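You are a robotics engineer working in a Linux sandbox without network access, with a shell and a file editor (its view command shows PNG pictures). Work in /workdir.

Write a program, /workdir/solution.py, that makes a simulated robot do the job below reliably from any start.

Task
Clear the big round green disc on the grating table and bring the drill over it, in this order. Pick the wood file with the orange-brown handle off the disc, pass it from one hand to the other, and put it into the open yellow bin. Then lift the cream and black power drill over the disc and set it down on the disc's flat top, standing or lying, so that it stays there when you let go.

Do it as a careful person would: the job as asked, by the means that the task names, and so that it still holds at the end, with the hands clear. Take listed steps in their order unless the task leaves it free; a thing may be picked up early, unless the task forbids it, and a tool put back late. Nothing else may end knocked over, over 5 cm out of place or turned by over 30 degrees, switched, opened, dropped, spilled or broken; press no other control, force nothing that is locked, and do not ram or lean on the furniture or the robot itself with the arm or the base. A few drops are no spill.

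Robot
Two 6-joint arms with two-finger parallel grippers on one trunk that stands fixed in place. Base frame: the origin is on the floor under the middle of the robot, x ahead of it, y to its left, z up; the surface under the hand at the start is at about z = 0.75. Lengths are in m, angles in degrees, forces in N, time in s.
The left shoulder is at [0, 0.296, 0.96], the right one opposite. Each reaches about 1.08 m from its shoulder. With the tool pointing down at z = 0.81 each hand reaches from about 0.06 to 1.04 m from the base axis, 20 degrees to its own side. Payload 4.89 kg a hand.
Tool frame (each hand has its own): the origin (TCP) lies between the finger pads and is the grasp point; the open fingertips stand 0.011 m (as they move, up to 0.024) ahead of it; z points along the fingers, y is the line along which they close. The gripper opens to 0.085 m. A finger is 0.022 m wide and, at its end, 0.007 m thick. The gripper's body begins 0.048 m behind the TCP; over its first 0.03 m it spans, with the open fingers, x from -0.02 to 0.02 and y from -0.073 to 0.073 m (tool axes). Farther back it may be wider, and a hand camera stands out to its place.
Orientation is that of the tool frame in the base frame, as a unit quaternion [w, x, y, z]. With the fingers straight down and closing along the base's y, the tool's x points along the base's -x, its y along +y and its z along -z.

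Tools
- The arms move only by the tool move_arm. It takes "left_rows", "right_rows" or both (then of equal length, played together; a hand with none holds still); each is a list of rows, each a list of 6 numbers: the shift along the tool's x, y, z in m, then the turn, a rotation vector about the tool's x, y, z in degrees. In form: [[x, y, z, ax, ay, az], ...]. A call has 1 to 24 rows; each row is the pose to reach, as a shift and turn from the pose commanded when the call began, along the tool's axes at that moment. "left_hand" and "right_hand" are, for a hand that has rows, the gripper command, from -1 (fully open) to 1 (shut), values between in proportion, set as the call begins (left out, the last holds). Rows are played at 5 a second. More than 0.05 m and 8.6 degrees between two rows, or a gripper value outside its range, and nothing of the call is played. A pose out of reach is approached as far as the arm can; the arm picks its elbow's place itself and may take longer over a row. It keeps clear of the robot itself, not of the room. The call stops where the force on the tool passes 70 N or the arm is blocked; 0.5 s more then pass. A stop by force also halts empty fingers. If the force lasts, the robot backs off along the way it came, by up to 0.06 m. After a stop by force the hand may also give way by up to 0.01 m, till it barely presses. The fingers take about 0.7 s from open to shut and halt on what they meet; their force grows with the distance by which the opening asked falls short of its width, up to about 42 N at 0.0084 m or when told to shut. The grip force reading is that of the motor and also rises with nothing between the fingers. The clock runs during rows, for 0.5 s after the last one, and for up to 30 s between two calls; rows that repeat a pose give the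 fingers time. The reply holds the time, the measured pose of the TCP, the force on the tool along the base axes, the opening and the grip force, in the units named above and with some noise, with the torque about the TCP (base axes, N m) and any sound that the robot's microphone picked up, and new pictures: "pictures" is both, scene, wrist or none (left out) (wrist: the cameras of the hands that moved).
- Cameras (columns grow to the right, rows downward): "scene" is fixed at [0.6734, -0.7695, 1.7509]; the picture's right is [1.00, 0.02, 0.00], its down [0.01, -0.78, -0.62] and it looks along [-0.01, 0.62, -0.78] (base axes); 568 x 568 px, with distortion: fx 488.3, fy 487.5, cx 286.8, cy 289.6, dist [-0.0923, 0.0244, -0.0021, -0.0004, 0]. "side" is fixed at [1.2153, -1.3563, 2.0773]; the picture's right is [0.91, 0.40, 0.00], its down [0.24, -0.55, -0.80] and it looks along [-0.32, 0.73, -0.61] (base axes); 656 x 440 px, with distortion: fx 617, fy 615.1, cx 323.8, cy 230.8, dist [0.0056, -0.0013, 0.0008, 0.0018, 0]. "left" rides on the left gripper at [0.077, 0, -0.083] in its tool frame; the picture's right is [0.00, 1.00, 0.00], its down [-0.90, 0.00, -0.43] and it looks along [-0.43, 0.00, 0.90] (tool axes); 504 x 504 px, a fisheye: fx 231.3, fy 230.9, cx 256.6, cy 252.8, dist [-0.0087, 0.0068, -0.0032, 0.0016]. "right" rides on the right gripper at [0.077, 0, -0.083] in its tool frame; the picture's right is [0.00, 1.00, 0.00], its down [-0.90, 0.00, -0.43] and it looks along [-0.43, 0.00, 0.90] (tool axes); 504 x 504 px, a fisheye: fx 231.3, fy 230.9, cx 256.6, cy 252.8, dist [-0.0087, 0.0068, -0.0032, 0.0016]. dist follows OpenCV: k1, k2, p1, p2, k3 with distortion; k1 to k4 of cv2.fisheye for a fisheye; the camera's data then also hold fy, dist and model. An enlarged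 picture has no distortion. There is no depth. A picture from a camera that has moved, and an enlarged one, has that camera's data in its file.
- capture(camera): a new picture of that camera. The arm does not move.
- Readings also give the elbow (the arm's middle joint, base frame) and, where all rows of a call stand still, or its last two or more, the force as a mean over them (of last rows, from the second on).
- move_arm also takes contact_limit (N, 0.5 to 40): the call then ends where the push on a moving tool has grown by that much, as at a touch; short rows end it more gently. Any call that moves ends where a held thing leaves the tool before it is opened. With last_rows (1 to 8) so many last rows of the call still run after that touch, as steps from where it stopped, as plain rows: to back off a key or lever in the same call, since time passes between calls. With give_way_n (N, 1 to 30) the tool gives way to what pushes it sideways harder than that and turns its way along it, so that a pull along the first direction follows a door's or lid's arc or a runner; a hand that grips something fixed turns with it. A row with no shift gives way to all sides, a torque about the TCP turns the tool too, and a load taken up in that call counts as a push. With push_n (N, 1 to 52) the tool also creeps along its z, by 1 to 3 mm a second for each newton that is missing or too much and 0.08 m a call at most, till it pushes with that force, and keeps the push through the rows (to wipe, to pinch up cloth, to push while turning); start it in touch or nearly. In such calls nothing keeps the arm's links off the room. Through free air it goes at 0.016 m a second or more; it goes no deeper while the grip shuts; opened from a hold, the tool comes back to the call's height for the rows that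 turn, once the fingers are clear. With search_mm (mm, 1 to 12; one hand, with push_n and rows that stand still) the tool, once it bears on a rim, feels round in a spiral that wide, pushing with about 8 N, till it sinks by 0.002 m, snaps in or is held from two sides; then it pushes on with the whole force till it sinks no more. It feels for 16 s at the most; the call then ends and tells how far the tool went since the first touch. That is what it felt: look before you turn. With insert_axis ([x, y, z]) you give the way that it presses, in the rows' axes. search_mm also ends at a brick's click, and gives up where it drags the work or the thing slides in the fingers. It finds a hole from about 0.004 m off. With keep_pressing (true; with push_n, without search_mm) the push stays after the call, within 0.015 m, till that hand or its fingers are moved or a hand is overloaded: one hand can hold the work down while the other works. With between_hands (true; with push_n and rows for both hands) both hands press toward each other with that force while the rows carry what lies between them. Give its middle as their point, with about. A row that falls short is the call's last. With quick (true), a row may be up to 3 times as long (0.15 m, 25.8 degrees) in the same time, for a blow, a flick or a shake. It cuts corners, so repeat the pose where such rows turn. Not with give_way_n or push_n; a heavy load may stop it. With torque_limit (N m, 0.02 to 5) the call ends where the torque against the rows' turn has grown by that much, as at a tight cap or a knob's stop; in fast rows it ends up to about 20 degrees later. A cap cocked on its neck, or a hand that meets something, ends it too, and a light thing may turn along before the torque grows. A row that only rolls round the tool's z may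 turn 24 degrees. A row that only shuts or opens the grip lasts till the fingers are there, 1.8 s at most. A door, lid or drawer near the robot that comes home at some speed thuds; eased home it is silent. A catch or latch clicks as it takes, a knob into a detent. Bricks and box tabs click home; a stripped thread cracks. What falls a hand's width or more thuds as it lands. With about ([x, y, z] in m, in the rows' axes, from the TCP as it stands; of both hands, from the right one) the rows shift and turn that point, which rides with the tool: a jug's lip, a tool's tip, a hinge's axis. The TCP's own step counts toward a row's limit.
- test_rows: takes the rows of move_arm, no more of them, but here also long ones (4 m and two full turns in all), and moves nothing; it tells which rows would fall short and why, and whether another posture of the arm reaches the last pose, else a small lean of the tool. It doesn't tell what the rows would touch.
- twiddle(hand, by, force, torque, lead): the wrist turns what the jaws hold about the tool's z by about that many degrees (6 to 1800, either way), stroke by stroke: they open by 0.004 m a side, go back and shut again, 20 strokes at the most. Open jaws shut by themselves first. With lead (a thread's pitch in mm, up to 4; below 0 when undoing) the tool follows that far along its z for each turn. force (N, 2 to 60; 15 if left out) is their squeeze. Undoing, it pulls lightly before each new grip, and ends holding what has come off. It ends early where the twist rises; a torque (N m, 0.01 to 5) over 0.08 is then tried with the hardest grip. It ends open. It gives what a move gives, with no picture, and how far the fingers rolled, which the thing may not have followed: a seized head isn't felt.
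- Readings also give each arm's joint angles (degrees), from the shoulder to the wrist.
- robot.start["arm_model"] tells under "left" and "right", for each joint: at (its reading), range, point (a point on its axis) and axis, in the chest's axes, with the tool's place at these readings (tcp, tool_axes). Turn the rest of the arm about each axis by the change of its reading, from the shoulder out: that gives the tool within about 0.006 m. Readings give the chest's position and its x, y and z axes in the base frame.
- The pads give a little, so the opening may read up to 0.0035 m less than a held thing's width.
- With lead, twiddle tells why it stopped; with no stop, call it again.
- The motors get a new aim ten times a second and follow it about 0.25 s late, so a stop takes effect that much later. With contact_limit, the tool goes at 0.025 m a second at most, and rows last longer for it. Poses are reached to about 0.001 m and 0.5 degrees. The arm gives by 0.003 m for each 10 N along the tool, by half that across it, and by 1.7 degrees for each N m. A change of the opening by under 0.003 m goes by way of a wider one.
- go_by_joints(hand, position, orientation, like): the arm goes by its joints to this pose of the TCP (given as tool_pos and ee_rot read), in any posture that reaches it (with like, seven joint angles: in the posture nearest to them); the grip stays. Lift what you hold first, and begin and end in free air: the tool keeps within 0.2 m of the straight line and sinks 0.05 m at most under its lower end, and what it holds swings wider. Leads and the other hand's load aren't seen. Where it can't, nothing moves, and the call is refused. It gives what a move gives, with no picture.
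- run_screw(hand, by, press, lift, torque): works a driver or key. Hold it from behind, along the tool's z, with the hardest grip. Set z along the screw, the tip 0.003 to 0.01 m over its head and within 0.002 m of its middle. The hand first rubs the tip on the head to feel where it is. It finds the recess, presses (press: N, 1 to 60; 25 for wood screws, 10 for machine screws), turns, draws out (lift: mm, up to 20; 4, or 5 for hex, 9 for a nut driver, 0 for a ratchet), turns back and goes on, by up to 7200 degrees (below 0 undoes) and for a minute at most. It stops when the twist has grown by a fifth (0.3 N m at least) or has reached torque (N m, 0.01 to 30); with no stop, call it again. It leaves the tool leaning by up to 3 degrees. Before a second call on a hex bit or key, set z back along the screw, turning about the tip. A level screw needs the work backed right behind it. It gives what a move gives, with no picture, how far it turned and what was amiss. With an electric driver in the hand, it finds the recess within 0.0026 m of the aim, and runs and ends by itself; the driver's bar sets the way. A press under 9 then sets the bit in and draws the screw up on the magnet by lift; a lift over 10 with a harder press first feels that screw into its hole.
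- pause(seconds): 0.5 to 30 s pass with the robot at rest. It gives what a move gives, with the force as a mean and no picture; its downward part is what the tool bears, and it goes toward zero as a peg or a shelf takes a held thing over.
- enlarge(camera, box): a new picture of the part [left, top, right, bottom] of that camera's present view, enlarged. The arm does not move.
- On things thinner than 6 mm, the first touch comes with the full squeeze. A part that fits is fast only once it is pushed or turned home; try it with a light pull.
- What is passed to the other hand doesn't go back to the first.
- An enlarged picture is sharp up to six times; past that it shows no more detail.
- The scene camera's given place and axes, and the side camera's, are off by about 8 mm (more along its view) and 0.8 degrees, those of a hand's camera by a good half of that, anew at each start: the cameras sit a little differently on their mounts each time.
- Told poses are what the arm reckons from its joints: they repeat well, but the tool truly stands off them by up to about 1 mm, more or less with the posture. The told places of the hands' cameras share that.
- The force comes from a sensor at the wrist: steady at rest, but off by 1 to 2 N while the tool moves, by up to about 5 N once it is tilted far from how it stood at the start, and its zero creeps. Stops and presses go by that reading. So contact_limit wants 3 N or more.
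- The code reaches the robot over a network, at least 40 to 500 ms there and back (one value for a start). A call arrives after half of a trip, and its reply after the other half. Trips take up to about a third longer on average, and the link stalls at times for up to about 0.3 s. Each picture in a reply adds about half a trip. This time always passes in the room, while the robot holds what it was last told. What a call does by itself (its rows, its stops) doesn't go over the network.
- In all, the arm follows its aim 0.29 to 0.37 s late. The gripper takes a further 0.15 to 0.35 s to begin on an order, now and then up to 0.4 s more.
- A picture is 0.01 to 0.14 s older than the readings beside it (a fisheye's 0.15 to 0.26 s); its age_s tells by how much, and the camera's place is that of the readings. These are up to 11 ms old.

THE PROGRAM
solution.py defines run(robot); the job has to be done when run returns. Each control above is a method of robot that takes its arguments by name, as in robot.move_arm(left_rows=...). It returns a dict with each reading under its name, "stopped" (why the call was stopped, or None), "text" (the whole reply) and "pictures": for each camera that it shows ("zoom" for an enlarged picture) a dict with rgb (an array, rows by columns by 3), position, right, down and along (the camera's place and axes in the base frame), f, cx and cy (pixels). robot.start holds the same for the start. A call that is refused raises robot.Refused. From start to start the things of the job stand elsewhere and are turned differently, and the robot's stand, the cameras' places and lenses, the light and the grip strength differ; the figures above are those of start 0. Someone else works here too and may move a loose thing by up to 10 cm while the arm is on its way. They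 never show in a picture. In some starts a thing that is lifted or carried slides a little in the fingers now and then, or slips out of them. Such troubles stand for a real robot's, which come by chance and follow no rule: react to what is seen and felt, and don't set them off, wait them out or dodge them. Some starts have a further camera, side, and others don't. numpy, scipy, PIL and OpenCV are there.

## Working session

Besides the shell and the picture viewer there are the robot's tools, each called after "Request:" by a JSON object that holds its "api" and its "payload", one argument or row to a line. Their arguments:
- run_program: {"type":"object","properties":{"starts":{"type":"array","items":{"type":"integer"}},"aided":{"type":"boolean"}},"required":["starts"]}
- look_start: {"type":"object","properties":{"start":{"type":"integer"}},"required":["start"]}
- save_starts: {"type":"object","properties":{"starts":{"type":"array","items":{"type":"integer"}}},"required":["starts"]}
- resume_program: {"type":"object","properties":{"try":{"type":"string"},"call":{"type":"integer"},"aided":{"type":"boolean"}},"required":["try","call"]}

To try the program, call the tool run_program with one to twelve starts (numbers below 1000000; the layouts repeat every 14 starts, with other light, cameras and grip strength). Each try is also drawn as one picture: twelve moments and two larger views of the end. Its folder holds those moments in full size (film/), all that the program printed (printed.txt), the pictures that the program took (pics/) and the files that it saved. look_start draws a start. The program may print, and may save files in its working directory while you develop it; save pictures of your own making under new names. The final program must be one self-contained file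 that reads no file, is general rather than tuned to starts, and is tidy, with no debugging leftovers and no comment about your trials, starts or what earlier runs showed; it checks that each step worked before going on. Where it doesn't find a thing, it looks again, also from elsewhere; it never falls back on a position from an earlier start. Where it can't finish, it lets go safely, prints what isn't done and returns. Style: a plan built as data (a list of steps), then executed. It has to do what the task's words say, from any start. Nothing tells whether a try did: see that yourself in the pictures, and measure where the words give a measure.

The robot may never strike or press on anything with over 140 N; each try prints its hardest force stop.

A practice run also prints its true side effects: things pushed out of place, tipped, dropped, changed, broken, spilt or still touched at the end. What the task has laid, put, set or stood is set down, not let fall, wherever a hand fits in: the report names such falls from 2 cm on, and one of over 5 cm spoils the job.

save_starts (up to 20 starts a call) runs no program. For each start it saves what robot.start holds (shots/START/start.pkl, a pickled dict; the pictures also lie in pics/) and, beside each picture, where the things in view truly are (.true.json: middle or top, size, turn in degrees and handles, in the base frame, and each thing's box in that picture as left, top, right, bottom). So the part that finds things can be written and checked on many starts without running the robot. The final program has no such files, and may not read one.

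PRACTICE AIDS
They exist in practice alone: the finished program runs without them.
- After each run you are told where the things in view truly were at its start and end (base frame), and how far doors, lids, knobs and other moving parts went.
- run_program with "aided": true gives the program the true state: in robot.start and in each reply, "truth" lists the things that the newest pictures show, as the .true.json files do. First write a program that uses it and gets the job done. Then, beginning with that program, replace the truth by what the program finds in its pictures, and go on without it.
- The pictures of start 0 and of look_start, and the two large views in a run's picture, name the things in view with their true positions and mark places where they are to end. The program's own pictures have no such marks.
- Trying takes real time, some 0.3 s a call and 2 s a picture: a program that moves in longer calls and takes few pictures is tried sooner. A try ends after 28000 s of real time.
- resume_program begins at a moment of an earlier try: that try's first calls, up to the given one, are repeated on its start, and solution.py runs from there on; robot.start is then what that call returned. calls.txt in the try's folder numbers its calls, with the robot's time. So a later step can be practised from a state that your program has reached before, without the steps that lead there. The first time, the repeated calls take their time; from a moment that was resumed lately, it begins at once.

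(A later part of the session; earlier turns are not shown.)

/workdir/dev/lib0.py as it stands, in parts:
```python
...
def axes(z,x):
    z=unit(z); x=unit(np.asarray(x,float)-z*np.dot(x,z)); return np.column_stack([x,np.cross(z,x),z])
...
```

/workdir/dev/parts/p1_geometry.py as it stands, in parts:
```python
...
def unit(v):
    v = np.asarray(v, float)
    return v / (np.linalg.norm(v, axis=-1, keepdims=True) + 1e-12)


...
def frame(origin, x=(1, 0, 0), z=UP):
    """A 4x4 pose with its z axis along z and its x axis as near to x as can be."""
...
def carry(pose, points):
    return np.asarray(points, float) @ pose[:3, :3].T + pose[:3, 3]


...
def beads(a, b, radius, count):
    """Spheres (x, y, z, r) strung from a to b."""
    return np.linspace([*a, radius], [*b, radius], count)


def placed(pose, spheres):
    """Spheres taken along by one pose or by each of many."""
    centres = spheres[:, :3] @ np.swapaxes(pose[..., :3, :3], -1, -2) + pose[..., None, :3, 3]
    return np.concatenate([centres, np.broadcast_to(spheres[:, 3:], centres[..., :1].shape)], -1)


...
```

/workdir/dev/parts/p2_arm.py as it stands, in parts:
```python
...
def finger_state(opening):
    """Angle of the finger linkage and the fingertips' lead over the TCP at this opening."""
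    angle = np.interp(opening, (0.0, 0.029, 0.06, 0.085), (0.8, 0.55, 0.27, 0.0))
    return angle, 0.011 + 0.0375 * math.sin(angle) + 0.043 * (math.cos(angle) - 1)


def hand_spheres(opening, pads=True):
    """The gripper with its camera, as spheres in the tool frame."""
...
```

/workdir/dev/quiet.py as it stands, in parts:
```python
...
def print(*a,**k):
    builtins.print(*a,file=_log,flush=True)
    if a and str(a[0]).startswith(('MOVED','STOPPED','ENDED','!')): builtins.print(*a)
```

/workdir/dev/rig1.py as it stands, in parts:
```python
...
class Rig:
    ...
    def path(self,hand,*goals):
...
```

```bash
cd /workdir; cat > dev/parts/p3_view.py <<'E'


# ---------------------------------------------------------------- pictures

class View:
    """A picture with its camera. `blind` holds spheres that stand in front of the room."""

    def __init__(self, picture, shift=0.0, blind=None):
        self.rgb = np.asarray(picture["rgb"]).astype(np.float32)
        self.position = np.asarray(picture["position"], float) + shift
        self.axes = np.array([picture["right"], picture["down"], picture["along"]], float)
        self.focal = np.array([picture["f"], picture.get("fy", picture["f"])])
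        self.centre = np.array([picture["cx"], picture["cy"]])
        self.fisheye = picture.get("model") == "fisheye"
        self.dist = np.asarray(picture.get("dist", np.zeros(5)), float)
        self.blind = np.zeros((0, 4)) if blind is None else blind

    def _bend(self, plane):
        """Distort normalised picture coordinates."""
        k = self.dist
        a, b = plane[..., 0], plane[..., 1]
        r2 = a * a + b * b
        if self.fisheye:
            return plane * (1 + r2 * (k[0] + r2 * (k[1] + r2 * (k[2] + r2 * k[3]))))[..., None]
        skew = np.stack([2 * k[2] * a * b + k[3] * (r2 + 2 * a * a),
                         2 * k[3] * a * b + k[2] * (r2 + 2 * b * b)], -1)
        return plane * (1 + r2 * (k[0] + r2 * (k[1] + r2 * k[4])))[..., None] + skew

    def project(self, points):
        """Pixels of points, and which of them lie in the picture."""
        local = (np.asarray(points, float) - self.position) @ self.axes.T
        across = np.hypot(local[..., 0], local[..., 1]) + 1e-12
        angle = np.arctan2(across, local[..., 2])
        widest = 1.06 if self.fisheye else 0.85
        spread = np.minimum(angle, 1.3) if self.fisheye else np.tan(np.minimum(angle, widest))
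        pixels = self._bend(local[..., :2] * (spread / across)[..., None]) * self.focal + self.centre
        size = np.array(self.rgb.shape[1::-1])
        return pixels, (angle < widest) & ((pixels > 1) & (pixels < size - 2)).all(-1)

    def rays(self, pixels):
        bent = (np.asarray(pixels, float) - self.centre) / self.focal
        plane = bent
        for _ in range(8):
            plane = plane + bent - self._bend(plane)
        r = np.linalg.norm(plane, axis=-1, keepdims=True) + 1e-12
        angle = r if self.fisheye else np.arctan(r)
        return np.concatenate([plane / r * np.sin(angle), np.cos(angle)], -1) @ self.axes

    def on_level(self, pixels, height):
        """Where the rays through these pixels meet a level plane."""
        rays = self.rays(pixels)
        return self.position + rays * (height - self.position[2]) / np.minimum(rays[..., 2:], -0.05)

    def hidden(self, points):
        rays = unit(points - self.position)
        hit = np.zeros(rays.shape[:-1], bool)
        for *centre, radius in self.blind:
            towards = centre - self.position
            hit |= rays @ towards > math.sqrt(max(towards @ towards - radius ** 2, 0))
        return hit

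    def sample(self, image, points):
        """Values of a picture-sized image at a 2-D array of points, and where they are seen."""
        pixels, inside = self.project(points)
        return cv2.remap(image, pixels.astype(np.float32), None, cv2.INTER_LINEAR), inside


def hand_outline(opening):
    """What a hand's own camera sees of that hand, as spheres in the tool frame."""
    _, tip = finger_state(opening)
    parts = [hand_spheres(opening)[5:] + (0, 0, 0, 0.003), beads((0, -0.03, -0.08), (0, 0.03, -0.08), 0.026, 5)]
    parts[0] = parts[0][parts[0][:, 0] < 0.05]
    for side in (-1, 1):
        y = opening / 2
        parts.append(beads((0, side * (y + 0.006), tip - 0.006), (0, side * (y + 0.012), tip - 0.045), 0.010, 6))
        parts.append(beads((0.014, side * (y + 0.012), tip - 0.05), (0.014, side * 0.013, -0.077), 0.010, 8))
        parts.append(beads((0, side * (y + 0.02), tip - 0.055), (0, side * 0.045, -0.075), 0.018, 4))
    return np.vstack(parts)


def camera_shift(view, tool, opening):
    """How far a hand's camera sits from its told place (tool axes), from the edges of its
    fingertips against a bright ground. None if they don't stand out."""
    _, tip = finger_state(opening)
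    inner, outer = [], []
    for side in (-1, 1):
        y = side * opening / 2
        for a, b, out in (((-0.007, y, tip), (0.007, y, tip), (0, 0, 0.0013)),
                          ((-0.011, y, tip - 0.016), (-0.011, y, tip - 0.004), (-0.0013, 0, 0))):
            inner.append(np.linspace(a, b, 10) - out)
            outer.append(np.linspace(a, b, 10) + out)
    inner, outer = np.vstack(inner), np.vstack(outer)
    grey = cv2.GaussianBlur(view.rgb.mean(2), (0, 0), 0.8)

    def contrast(shifts):
        dark, light = (view.sample(grey, carry(tool, edge - shifts[:, None]))[0] for edge in (inner, outer))
        step = (light - dark) / (np.abs(light - dark) + light + 20) * 2
        return step.reshape(len(shifts), 4, -1).mean(2)

    best = np.zeros(3)
    for reach, count in ((0.02, 29), (0.0016, 9), (0.0004, 9)):
        grid = np.linspace(-reach, reach, count)
        shifts = best + np.stack(np.meshgrid(grid, grid, grid), -1).reshape(-1, 3)
        edges = contrast(shifts)
        top = (edges.mean(1) + 0.3 * edges.min(1)).argmax()
        best = shifts[top]
    return best if edges[top].min() > 0.2 else None
E
cat > dev/ld.py <<'E'
import pickle,glob,json,sys,os,time
for f in sorted(glob.glob('/workdir/dev/parts/p[0-5]*.py')): exec(open(f).read())
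np.set_printoptions(precision=4,suppress=True,linewidth=170)
def pose(r,h):
    q=r[h+'_ee_rot']; T=np.eye(4); T[:3,:3]=Rotation.from_quat([*q[1:],q[0]]).as_matrix(); T[:3,3]=r[h+'_tool_pos']; return T
def ld(f): return pickle.load(open(f,'rb'))
def rd(i): return '/workdir/runs/%s_start%d/'%('006' if i<2 else '007',i)
def bgr(v): return np.ascontiguousarray(np.clip(v.rgb,0,255).astype(np.uint8)[:,:,::-1])
def mont(ims,nc,out='/workdir/dev/m1.png'):
    ims=list(ims)
    while len(ims)%nc: ims.append(ims[0]*0)
    cv2.imwrite(out,np.vstack([np.hstack(ims[i:i+nc]) for i in range(0,len(ims),nc)]))
E
cat > dev/t4.py <<'E'
exec(open('dev/ld.py').read())
ims=[]
for i in range(14):
    out=[]
    for tag in ('file_pre','survey_r','drill_end','file_near'):
        if not os.path.exists(rd(i)+tag+'.pkl'): continue
        d=ld(rd(i)+tag+'.pkl'); T=pose(d['last'],'right'); v=View(d['c']); w=d['last']['right_grip_width']; s=camera_shift(v,T,w)
        out.append(None if s is None else (s*1000).round(1))
        if tag=='file_pre' and s is not None and len(ims)<8:
            v=View(d['c'],T[:3,:3]@s,placed(T,hand_outline(w))); im=bgr(v)
            px=np.stack(np.meshgrid(np.arange(504),np.arange(504)),-1); h=v.hidden(v.position+v.rays(px))
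            cv2.drawContours(im,cv2.findContours(h.astype(np.uint8),cv2.RETR_LIST,cv2.CHAIN_APPROX_NONE)[0],-1,(0,255,0),1)
            im=cv2.resize(im[254:,20:484],None,fx=2,fy=2,interpolation=cv2.INTER_CUBIC)
            for sd in (-1,1):
                P=v.project(carry(T,[(0.011,sd*w/2,0.011),(-0.011,sd*w/2,0.011),(-0.011,sd*w/2,-0.02)]))[0]
                cv2.polylines(im,[(((P-[20,254])+.5)*2-.5).round().astype(np.int32)],False,(0,0,255),1)
            ims.append(im)
    print(i,*out)
mont(ims[:4],2)
E
python3 dev/t4.py
```

```text
0 [ -0.7   3.9 -10.9] [ -1.3   4.1 -11.3] [ -0.8   3.7 -10.1] [-0.6  4.  -9.5]
1 [-0.9 -2.7  0.4] [-19.3 -10.9  16.5] [-0.7 -2.9  0.6] [-0.9 -3.   1.2]
2 [-3.2  0.3  0.4] [-3.5  0.7  1. ] [-4.  -0.2  0.4] [-4.1  0.2  1.3]
3 [ 1.2 -1.9  2.8] [ 1.9 -2.8  3.2] [ 0.9 -1.7  2.9]
4 [ 2.3 -0.5 -3.4] [-16.1  -9.   15.4] [ 2.5 -1.2 -3.1] [ 2.4 -0.5 -2.3]
5 [0.8 5.4 5.9] None [0.9 4.6 6.7] [0.3 5.1 6.5]
6 [-7.7  1.4 -2.4] None [-7.2  1.5 -2.1] [-7.5  1.2 -2. ]
7 [-1.8 -0.3 -5.5] [-2.1 -0.9 -5.4] [-2.  -0.9 -5.1] [-2.1 -0.4 -4.8]
8 [ -9.9 -15.8  11.6] [ 0.9 -0.6  4.2] [ 0.9 -0.5  5.6] None
9 [-2.   6.3 -9.5] [-18.3  -3.2  10.7] [-2.4  7.3 -8.6] None
10 [-4.5 -0.6  2.1] [-3.9 -0.4  1.8] [-4.9  0.   1.4] [-5.3 -0.3  1.9]
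11 None [-6.5 -3.   8.8] [-6.2 -2.3  8.4] None
12 [-1.1  1.5 -2.9] [-19.1  -7.4  16.9] [-2.1  1.3 -1.3]
13 [-3.7  3.   0.8] [-4.4  3.   0.6] [-3.   3.4  1.5] [-3.5  2.9  1.6]
```

View /workdir/dev/m1.png

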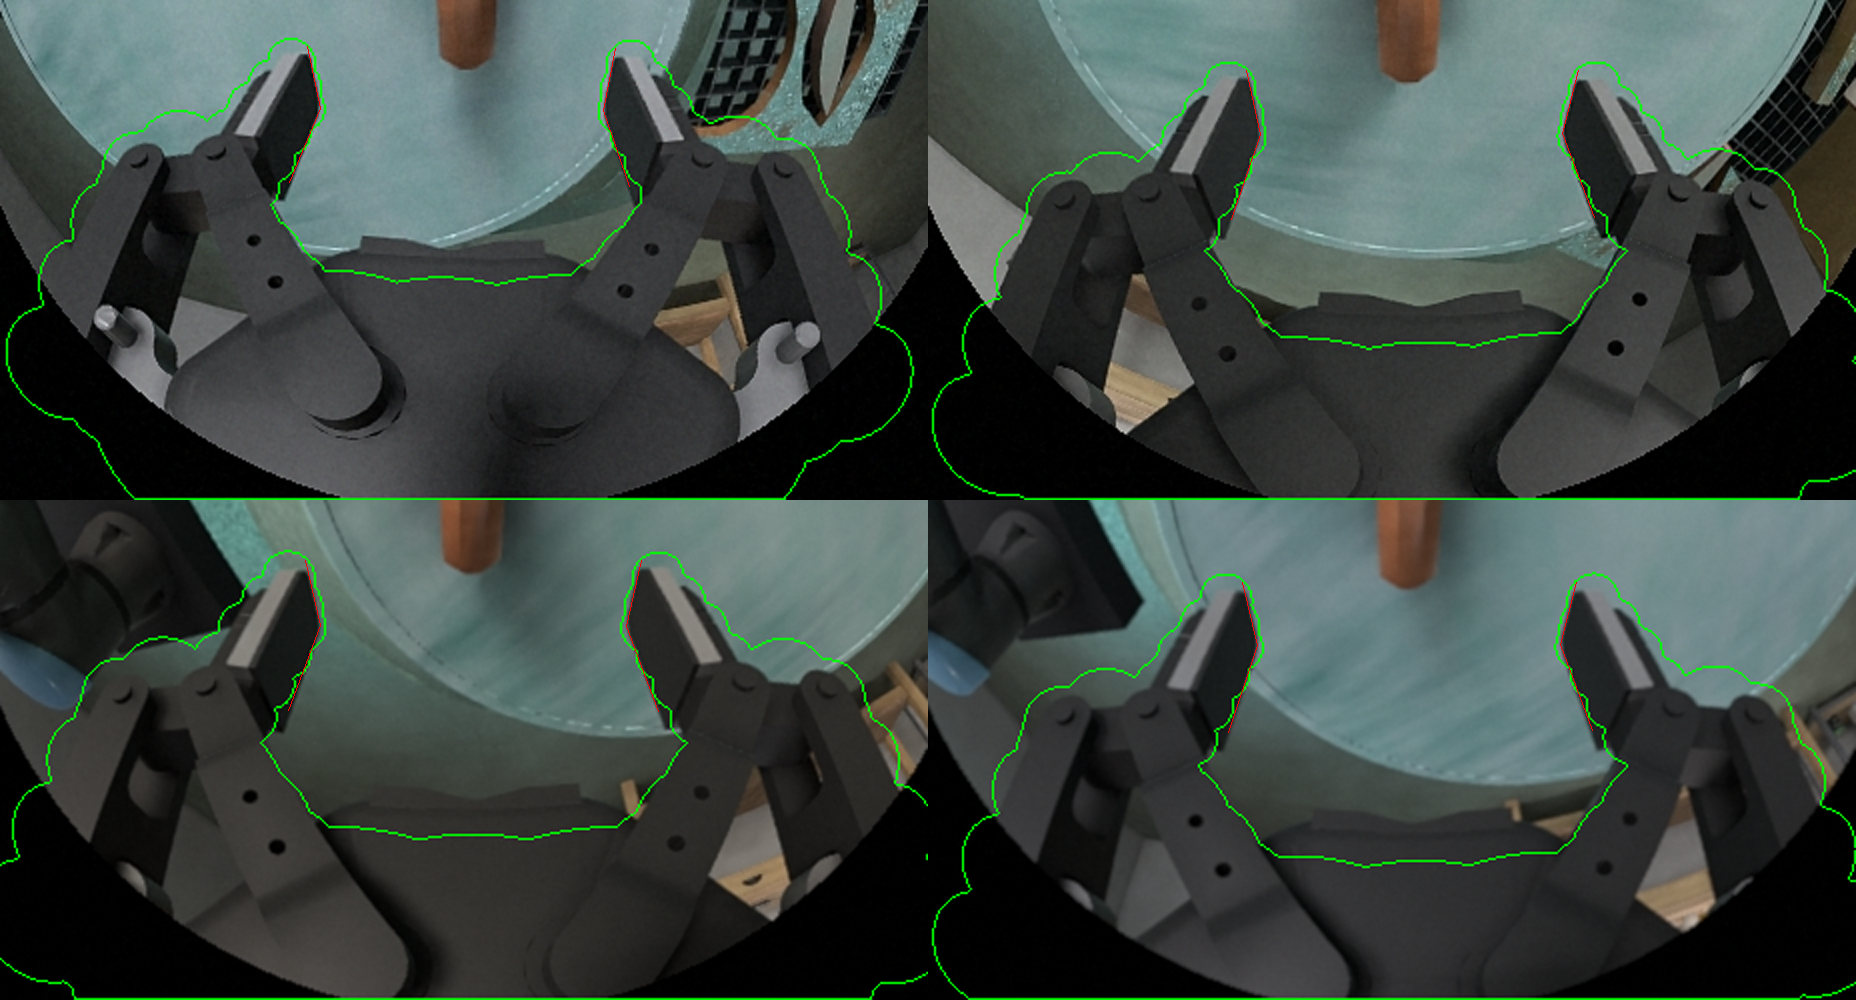

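```bash
cd /workdir; ls; ls dev dev/parts runs; cat dev/parts/p0_head.py dev/parts/p1_geometry.py dev/parts/p2_arm.py dev/parts/p3_view.py
```

```text
dev
pics
runs
shots
solution.py
start0
dev:
cam0.py
e1.py
e2.py
e3.py
e4.py
ld.py
lib0.py
m.py
m1.png
m2.png
m3.png
meas.py
mont.py
parts
quiet.py
rig1.py
t2.py
t3.py
t4.py
t_arm.py
tab.py

dev/parts:
p0_head.py
p1_geometry.py
p2_arm.py
p3_view.py

runs:
002_start13
003_start13
004_start13
005_start0
006_start0
006_start1
007_start10
007_start11
007_start12
007_start13
007_start2
007_start3
007_start4
007_start5
007_start6
007_start7
007_start8
007_start9
import math

import cv2
import numpy as np
from scipy.optimize import least_squares, minimize
from scipy.spatial.transform import Rotation, Slerp

# ---------------------------------------------------------------- geometry

UP = np.array([0.0, 0.0, 1.0])


def unit(v):
    v = np.asarray(v, float)
    return v / (np.linalg.norm(v, axis=-1, keepdims=True) + 1e-12)


def level(angle):
    """The horizontal unit vector at this heading (radians)."""
    return np.array([math.cos(angle), math.sin(angle), 0.0])


def heading(v):
    return math.atan2(v[1], v[0])


def turn(axis, degrees):
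    return Rotation.from_rotvec(unit(axis) * math.radians(degrees)).as_matrix()


def frame(origin, x=(1, 0, 0), z=UP):
    """A 4x4 pose with its z axis along z and its x axis as near to x as can be."""
    z = unit(z)
    x = unit(np.asarray(x, float) - z * np.dot(x, z))
    pose = np.eye(4)
    pose[:3] = np.column_stack([x, np.cross(z, x), z, origin])
    return pose


def motion(shift=(0, 0, 0), axis=UP, degrees=0.0):
    pose = np.eye(4)
    pose[:3, :3] = turn(axis, degrees)
    pose[:3, 3] = shift
    return pose


def raised(pose, height):
    return motion(UP * height) @ pose


def backed(pose, distance):
    """The tool pose drawn back along its own fingers."""
    return pose @ motion((0, 0, -distance))


def carry(pose, points):
    return np.asarray(points, float) @ pose[:3, :3].T + pose[:3, 3]


def gap(a, b):
    """Distance (m) and angle (degrees) between two poses."""
    cosine = (np.trace(a[:3, :3].T @ b[:3, :3]) - 1) / 2
    return np.linalg.norm(a[:3, 3] - b[:3, 3]), math.degrees(math.acos(np.clip(cosine, -1, 1)))


def sweep(a, b, long_way=False):
    """Closely spaced poses from a to b: a straight line, a tilt and a roll about the tool's z."""
    normal = np.cross(a[:3, 2], b[:3, 2])
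    tilt = unit(normal) * math.atan2(np.linalg.norm(normal), a[:3, 2] @ b[:3, 2])
    rest = (Rotation.from_rotvec(tilt).as_matrix() @ a[:3, :3]).T @ b[:3, :3]
    roll = math.atan2(rest[1, 0], rest[0, 0])
    if long_way:
        roll -= math.copysign(2 * math.pi, roll)
    length = np.linalg.norm(b[:3, 3] - a[:3, 3])
    count = 2 + int(max(length / 0.02, math.hypot(roll, np.linalg.norm(tilt)) / 0.1))
    t = np.linspace(0, 1, count)[:, None]
    poses = np.tile(np.eye(4), (count, 1, 1))
    poses[:, :3, :3] = (Rotation.from_rotvec(t * tilt).as_matrix() @ a[:3, :3]
                        @ Rotation.from_rotvec(t * UP * roll).as_matrix())
    poses[:, :3, 3] = (1 - t) * a[:3, 3] + t * b[:3, 3]
    return poses


def beads(a, b, radius, count):
    """Spheres (x, y, z, r) strung from a to b."""
    return np.linspace([*a, radius], [*b, radius], count)


def placed(pose, spheres):
    """Spheres taken along by one pose or by each of many."""
    centres = spheres[:, :3] @ np.swapaxes(pose[..., :3, :3], -1, -2) + pose[..., None, :3, 3]
    return np.concatenate([centres, np.broadcast_to(spheres[:, 3:], centres[..., :1].shape)], -1)


def box_distance(points, centre, half):
    d = np.abs(points - centre) - half
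    return np.linalg.norm(np.maximum(d, 0), axis=-1) + np.minimum(d.max(-1), 0)


# ---------------------------------------------------------------- the robot's shape and reach

def finger_state(opening):
    """Angle of the finger linkage and the fingertips' lead over the TCP at this opening."""
    angle = np.interp(opening, (0.0, 0.029, 0.06, 0.085), (0.8, 0.55, 0.27, 0.0))
    return angle, 0.011 + 0.0375 * math.sin(angle) + 0.043 * (math.cos(angle) - 1)


def hand_spheres(opening, pads=True):
    """The gripper with its camera, as spheres in the tool frame."""
    angle, tip = finger_state(opening)
    knuckle_y = 0.0306 + 0.0315 * math.cos(angle) + 0.0038 * math.sin(angle)
    knuckle_z = -0.0835 + 0.0315 * math.sin(angle) - 0.0038 * math.cos(angle)
    parts = [beads((0, 0, -0.10), (0, 0, -0.20), 0.040, 5)]
    for side in (-1, 1):
        parts.append(beads((0.072, side * 0.008, -0.080), (0.096, side * 0.008, -0.088), 0.012, 3))
        parts.append(beads((0.088, side * 0.008, -0.076), (0.082, side * 0.008, -0.098), 0.012, 2))
        parts.append(beads((-0.046, side * 0.014, -0.082), (-0.046, side * 0.014, -0.104), 0.009, 2))
        for x in (-0.008, 0.008):
            y = opening / 2
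            parts.append(beads((x, side * knuckle_y, knuckle_z),
                               (x, side * (y + 0.025), tip - 0.052), 0.007, 4))
            if pads:
                parts.append(beads((x, side * (y + 0.004), tip - 0.004),
                                   (x, side * (y + 0.008), tip - 0.036), 0.004, 4))
    return np.vstack(parts)


class Arm:
    """Closed-form posture of one arm (elbow up, wrist as at the start) for tool poses."""

    def __init__(self, model, chest):
        point = np.array(model["point"]) + chest
        self.axis = np.array(model["axis"])
        self.at, self.limits = np.array(model["at"]), np.array(model["range"])
        self.tool = np.array(model["tool_axes"])
        self.base, side = point[0], self.axis[1]
        ahead = np.cross(side, UP)
        tcp = np.array(model["tcp"]) + chest
        self.hand_length = (tcp - point[5]) @ self.tool[2]
        wrist = tcp - self.tool[2] * self.hand_length
        self.offset = (wrist - self.base) @ side
        link = unit(np.cross(self.tool[2], side))
        self.link = (wrist - point[4]) @ link
        self.upper, self.fore = (math.hypot((b - a) @ ahead, (b - a)[2])
                                 for a, b in ((point[1], point[3]), (point[3], point[4])))
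        self.signs = np.array([self.axis[0][2], 1, 1, self.axis[4] @ side,
                               self.axis[5] @ link, self.axis[6] @ self.tool[2]]).round()
        start = np.eye(4)
        start[:3] = np.column_stack([*self.tool, tcp])
        self.zero = self.at[[0, 1, 3, 4, 5, 6]] - self.signs * self._solve(start[None])[0][0]

    def _solve(self, poses):
        x, z = poses[:, :3, 0], poses[:, :3, 2]
        wrist = poses[:, :3, 3] - z * self.hand_length
        d = wrist - self.base
        pan = np.arctan2(d[:, 1], d[:, 0]) - np.arcsin(
            np.clip(self.offset / np.hypot(d[:, 0], d[:, 1]), -1, 1))
        ahead = np.column_stack([np.cos(pan), np.sin(pan), 0 * pan])
        side = np.cross(UP, ahead)
        link = unit(np.cross(z, side))
        bend = wrist - link * self.link
        out, up = ((bend - self.base) * ahead).sum(1), (bend - self.base)[:, 2]
        cosine = (out ** 2 + up ** 2 - self.upper ** 2 - self.fore ** 2) / (2 * self.upper * self.fore)
        elbow = np.arccos(np.clip(cosine, -1, 1))
        lift = np.arctan2(out, up) - np.arctan2(self.fore * np.sin(elbow),
                                                self.upper + self.fore * np.cos(elbow))
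        pitch = np.arctan2(-link[:, 2], (link * ahead).sum(1)) - lift - elbow
        swing = np.arcsin(np.clip((z * side).sum(1), -1, 1))
        roll = np.arctan2((np.cross(-link, x) * z).sum(1), -(link * x).sum(1))
        joint = self.base + self.upper * (ahead * np.sin(lift)[:, None] + UP * np.cos(lift)[:, None])
        inner = side * self.offset
        corners = [self.base + inner, joint + inner, joint, bend - inner, bend, wrist]
        return np.degrees(np.column_stack([pan, lift, elbow, pitch, swing, roll])), np.stack(corners, 1)

    def posture(self, poses):
        """Joint angles, each pose's ease (degrees to the nearest limit) and the links as spheres."""
        angles, corners = self._solve(poses)
        joints = self.zero + self.signs * angles
        joints[:, 5] = (joints[:, 5] + 180) % 360 - 180
        low, high = self.limits[[0, 1, 3, 4, 5, 6]].T
        ease = np.minimum(joints - low, high - joints).min(1)
        ease = np.minimum(ease, 65 - np.abs(angles[:, 4]))
        links = [np.linspace(corners[:, i], corners[:, i + 1], count, axis=1)
                 for i, count in enumerate((7, 2, 8, 3, 3))]
        radii = np.repeat((0.062, 0.065, 0.05, 0.048, 0.048), (7, 2, 8, 3, 3))
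        centres = np.concatenate(links, 1)
        return joints, ease, np.dstack([centres, np.broadcast_to(radii, centres.shape[:2])])


# ---------------------------------------------------------------- pictures

class View:
    """A picture with its camera. `blind` holds spheres that stand in front of the room."""

    def __init__(self, picture, shift=0.0, blind=None):
        self.rgb = np.asarray(picture["rgb"]).astype(np.float32)
        self.position = np.asarray(picture["position"], float) + shift
        self.axes = np.array([picture["right"], picture["down"], picture["along"]], float)
        self.focal = np.array([picture["f"], picture.get("fy", picture["f"])])
        self.centre = np.array([picture["cx"], picture["cy"]])
        self.fisheye = picture.get("model") == "fisheye"
        self.dist = np.asarray(picture.get("dist", np.zeros(5)), float)
        self.blind = np.zeros((0, 4)) if blind is None else blind

    def _bend(self, plane):
        """Distort normalised picture coordinates."""
        k = self.dist
        a, b = plane[..., 0], plane[..., 1]
        r2 = a * a + b * b
        if self.fisheye:
            return plane * (1 + r2 * (k[0] + r2 * (k[1] + r2 * (k[2] + r2 * k[3]))))[..., None]
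        skew = np.stack([2 * k[2] * a * b + k[3] * (r2 + 2 * a * a),
                         2 * k[3] * a * b + k[2] * (r2 + 2 * b * b)], -1)
        return plane * (1 + r2 * (k[0] + r2 * (k[1] + r2 * k[4])))[..., None] + skew

    def project(self, points):
        """Pixels of points, and which of them lie in the picture."""
        local = (np.asarray(points, float) - self.position) @ self.axes.T
        across = np.hypot(local[..., 0], local[..., 1]) + 1e-12
        angle = np.arctan2(across, local[..., 2])
        widest = 1.06 if self.fisheye else 0.85
        spread = np.minimum(angle, 1.3) if self.fisheye else np.tan(np.minimum(angle, widest))
        pixels = self._bend(local[..., :2] * (spread / across)[..., None]) * self.focal + self.centre
        size = np.array(self.rgb.shape[1::-1])
        return pixels, (angle < widest) & ((pixels > 1) & (pixels < size - 2)).all(-1)

    def rays(self, pixels):
        bent = (np.asarray(pixels, float) - self.centre) / self.focal
        plane = bent
        for _ in range(8):
            plane = plane + bent - self._bend(plane)
        r = np.linalg.norm(plane, axis=-1, keepdims=True) + 1e-12
        angle = r if self.fisheye else np.arctan(r)
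        return np.concatenate([plane / r * np.sin(angle), np.cos(angle)], -1) @ self.axes

    def on_level(self, pixels, height):
        """Where the rays through these pixels meet a level plane."""
        rays = self.rays(pixels)
        return self.position + rays * (height - self.position[2]) / np.minimum(rays[..., 2:], -0.05)

    def hidden(self, points):
        rays = unit(points - self.position)
        hit = np.zeros(rays.shape[:-1], bool)
        for *centre, radius in self.blind:
            towards = centre - self.position
            hit |= rays @ towards > math.sqrt(max(towards @ towards - radius ** 2, 0))
        return hit

    def sample(self, image, points):
        """Values of a picture-sized image at a 2-D array of points, and where they are seen."""
        pixels, inside = self.project(points)
        return cv2.remap(image, pixels.astype(np.float32), None, cv2.INTER_LINEAR), inside


def hand_outline(opening):
    """What a hand's own camera sees of that hand, as spheres in the tool frame."""
    _, tip = finger_state(opening)
    parts = [hand_spheres(opening)[5:] + (0, 0, 0, 0.003), beads((0, -0.03, -0.08), (0, 0.03, -0.08), 0.026, 5)]
    parts[0] = parts[0][parts[0][:, 0] < 0.05]
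    for side in (-1, 1):
        y = opening / 2
        parts.append(beads((0, side * (y + 0.006), tip - 0.006), (0, side * (y + 0.012), tip - 0.045), 0.010, 6))
        parts.append(beads((0.014, side * (y + 0.012), tip - 0.05), (0.014, side * 0.013, -0.077), 0.010, 8))
        parts.append(beads((0, side * (y + 0.02), tip - 0.055), (0, side * 0.045, -0.075), 0.018, 4))
    return np.vstack(parts)


def camera_shift(view, tool, opening):
    """How far a hand's camera sits from its told place (tool axes), from the edges of its
    fingertips against a bright ground. None if they don't stand out."""
    _, tip = finger_state(opening)
    inner, outer = [], []
    for side in (-1, 1):
        y = side * opening / 2
        for a, b, out in (((-0.007, y, tip), (0.007, y, tip), (0, 0, 0.0013)),
                          ((-0.011, y, tip - 0.016), (-0.011, y, tip - 0.004), (-0.0013, 0, 0))):
            inner.append(np.linspace(a, b, 10) - out)
            outer.append(np.linspace(a, b, 10) + out)
    inner, outer = np.vstack(inner), np.vstack(outer)
    grey = cv2.GaussianBlur(view.rgb.mean(2), (0, 0), 0.8)

    def contrast(shifts):
        dark, light = (view.sample(grey, carry(tool, edge - shifts[:, None]))[0] for edge in (inner, outer))
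        step = (light - dark) / (np.abs(light - dark) + light + 20) * 2
        return step.reshape(len(shifts), 4, -1).mean(2)

    best = np.zeros(3)
    for reach, count in ((0.02, 29), (0.0016, 9), (0.0004, 9)):
        grid = np.linspace(-reach, reach, count)
        shifts = best + np.stack(np.meshgrid(grid, grid, grid), -1).reshape(-1, 3)
        edges = contrast(shifts)
        top = (edges.mean(1) + 0.3 * edges.min(1)).argmax()
        best = shifts[top]
    return best if edges[top].min() > 0.2 else None
```

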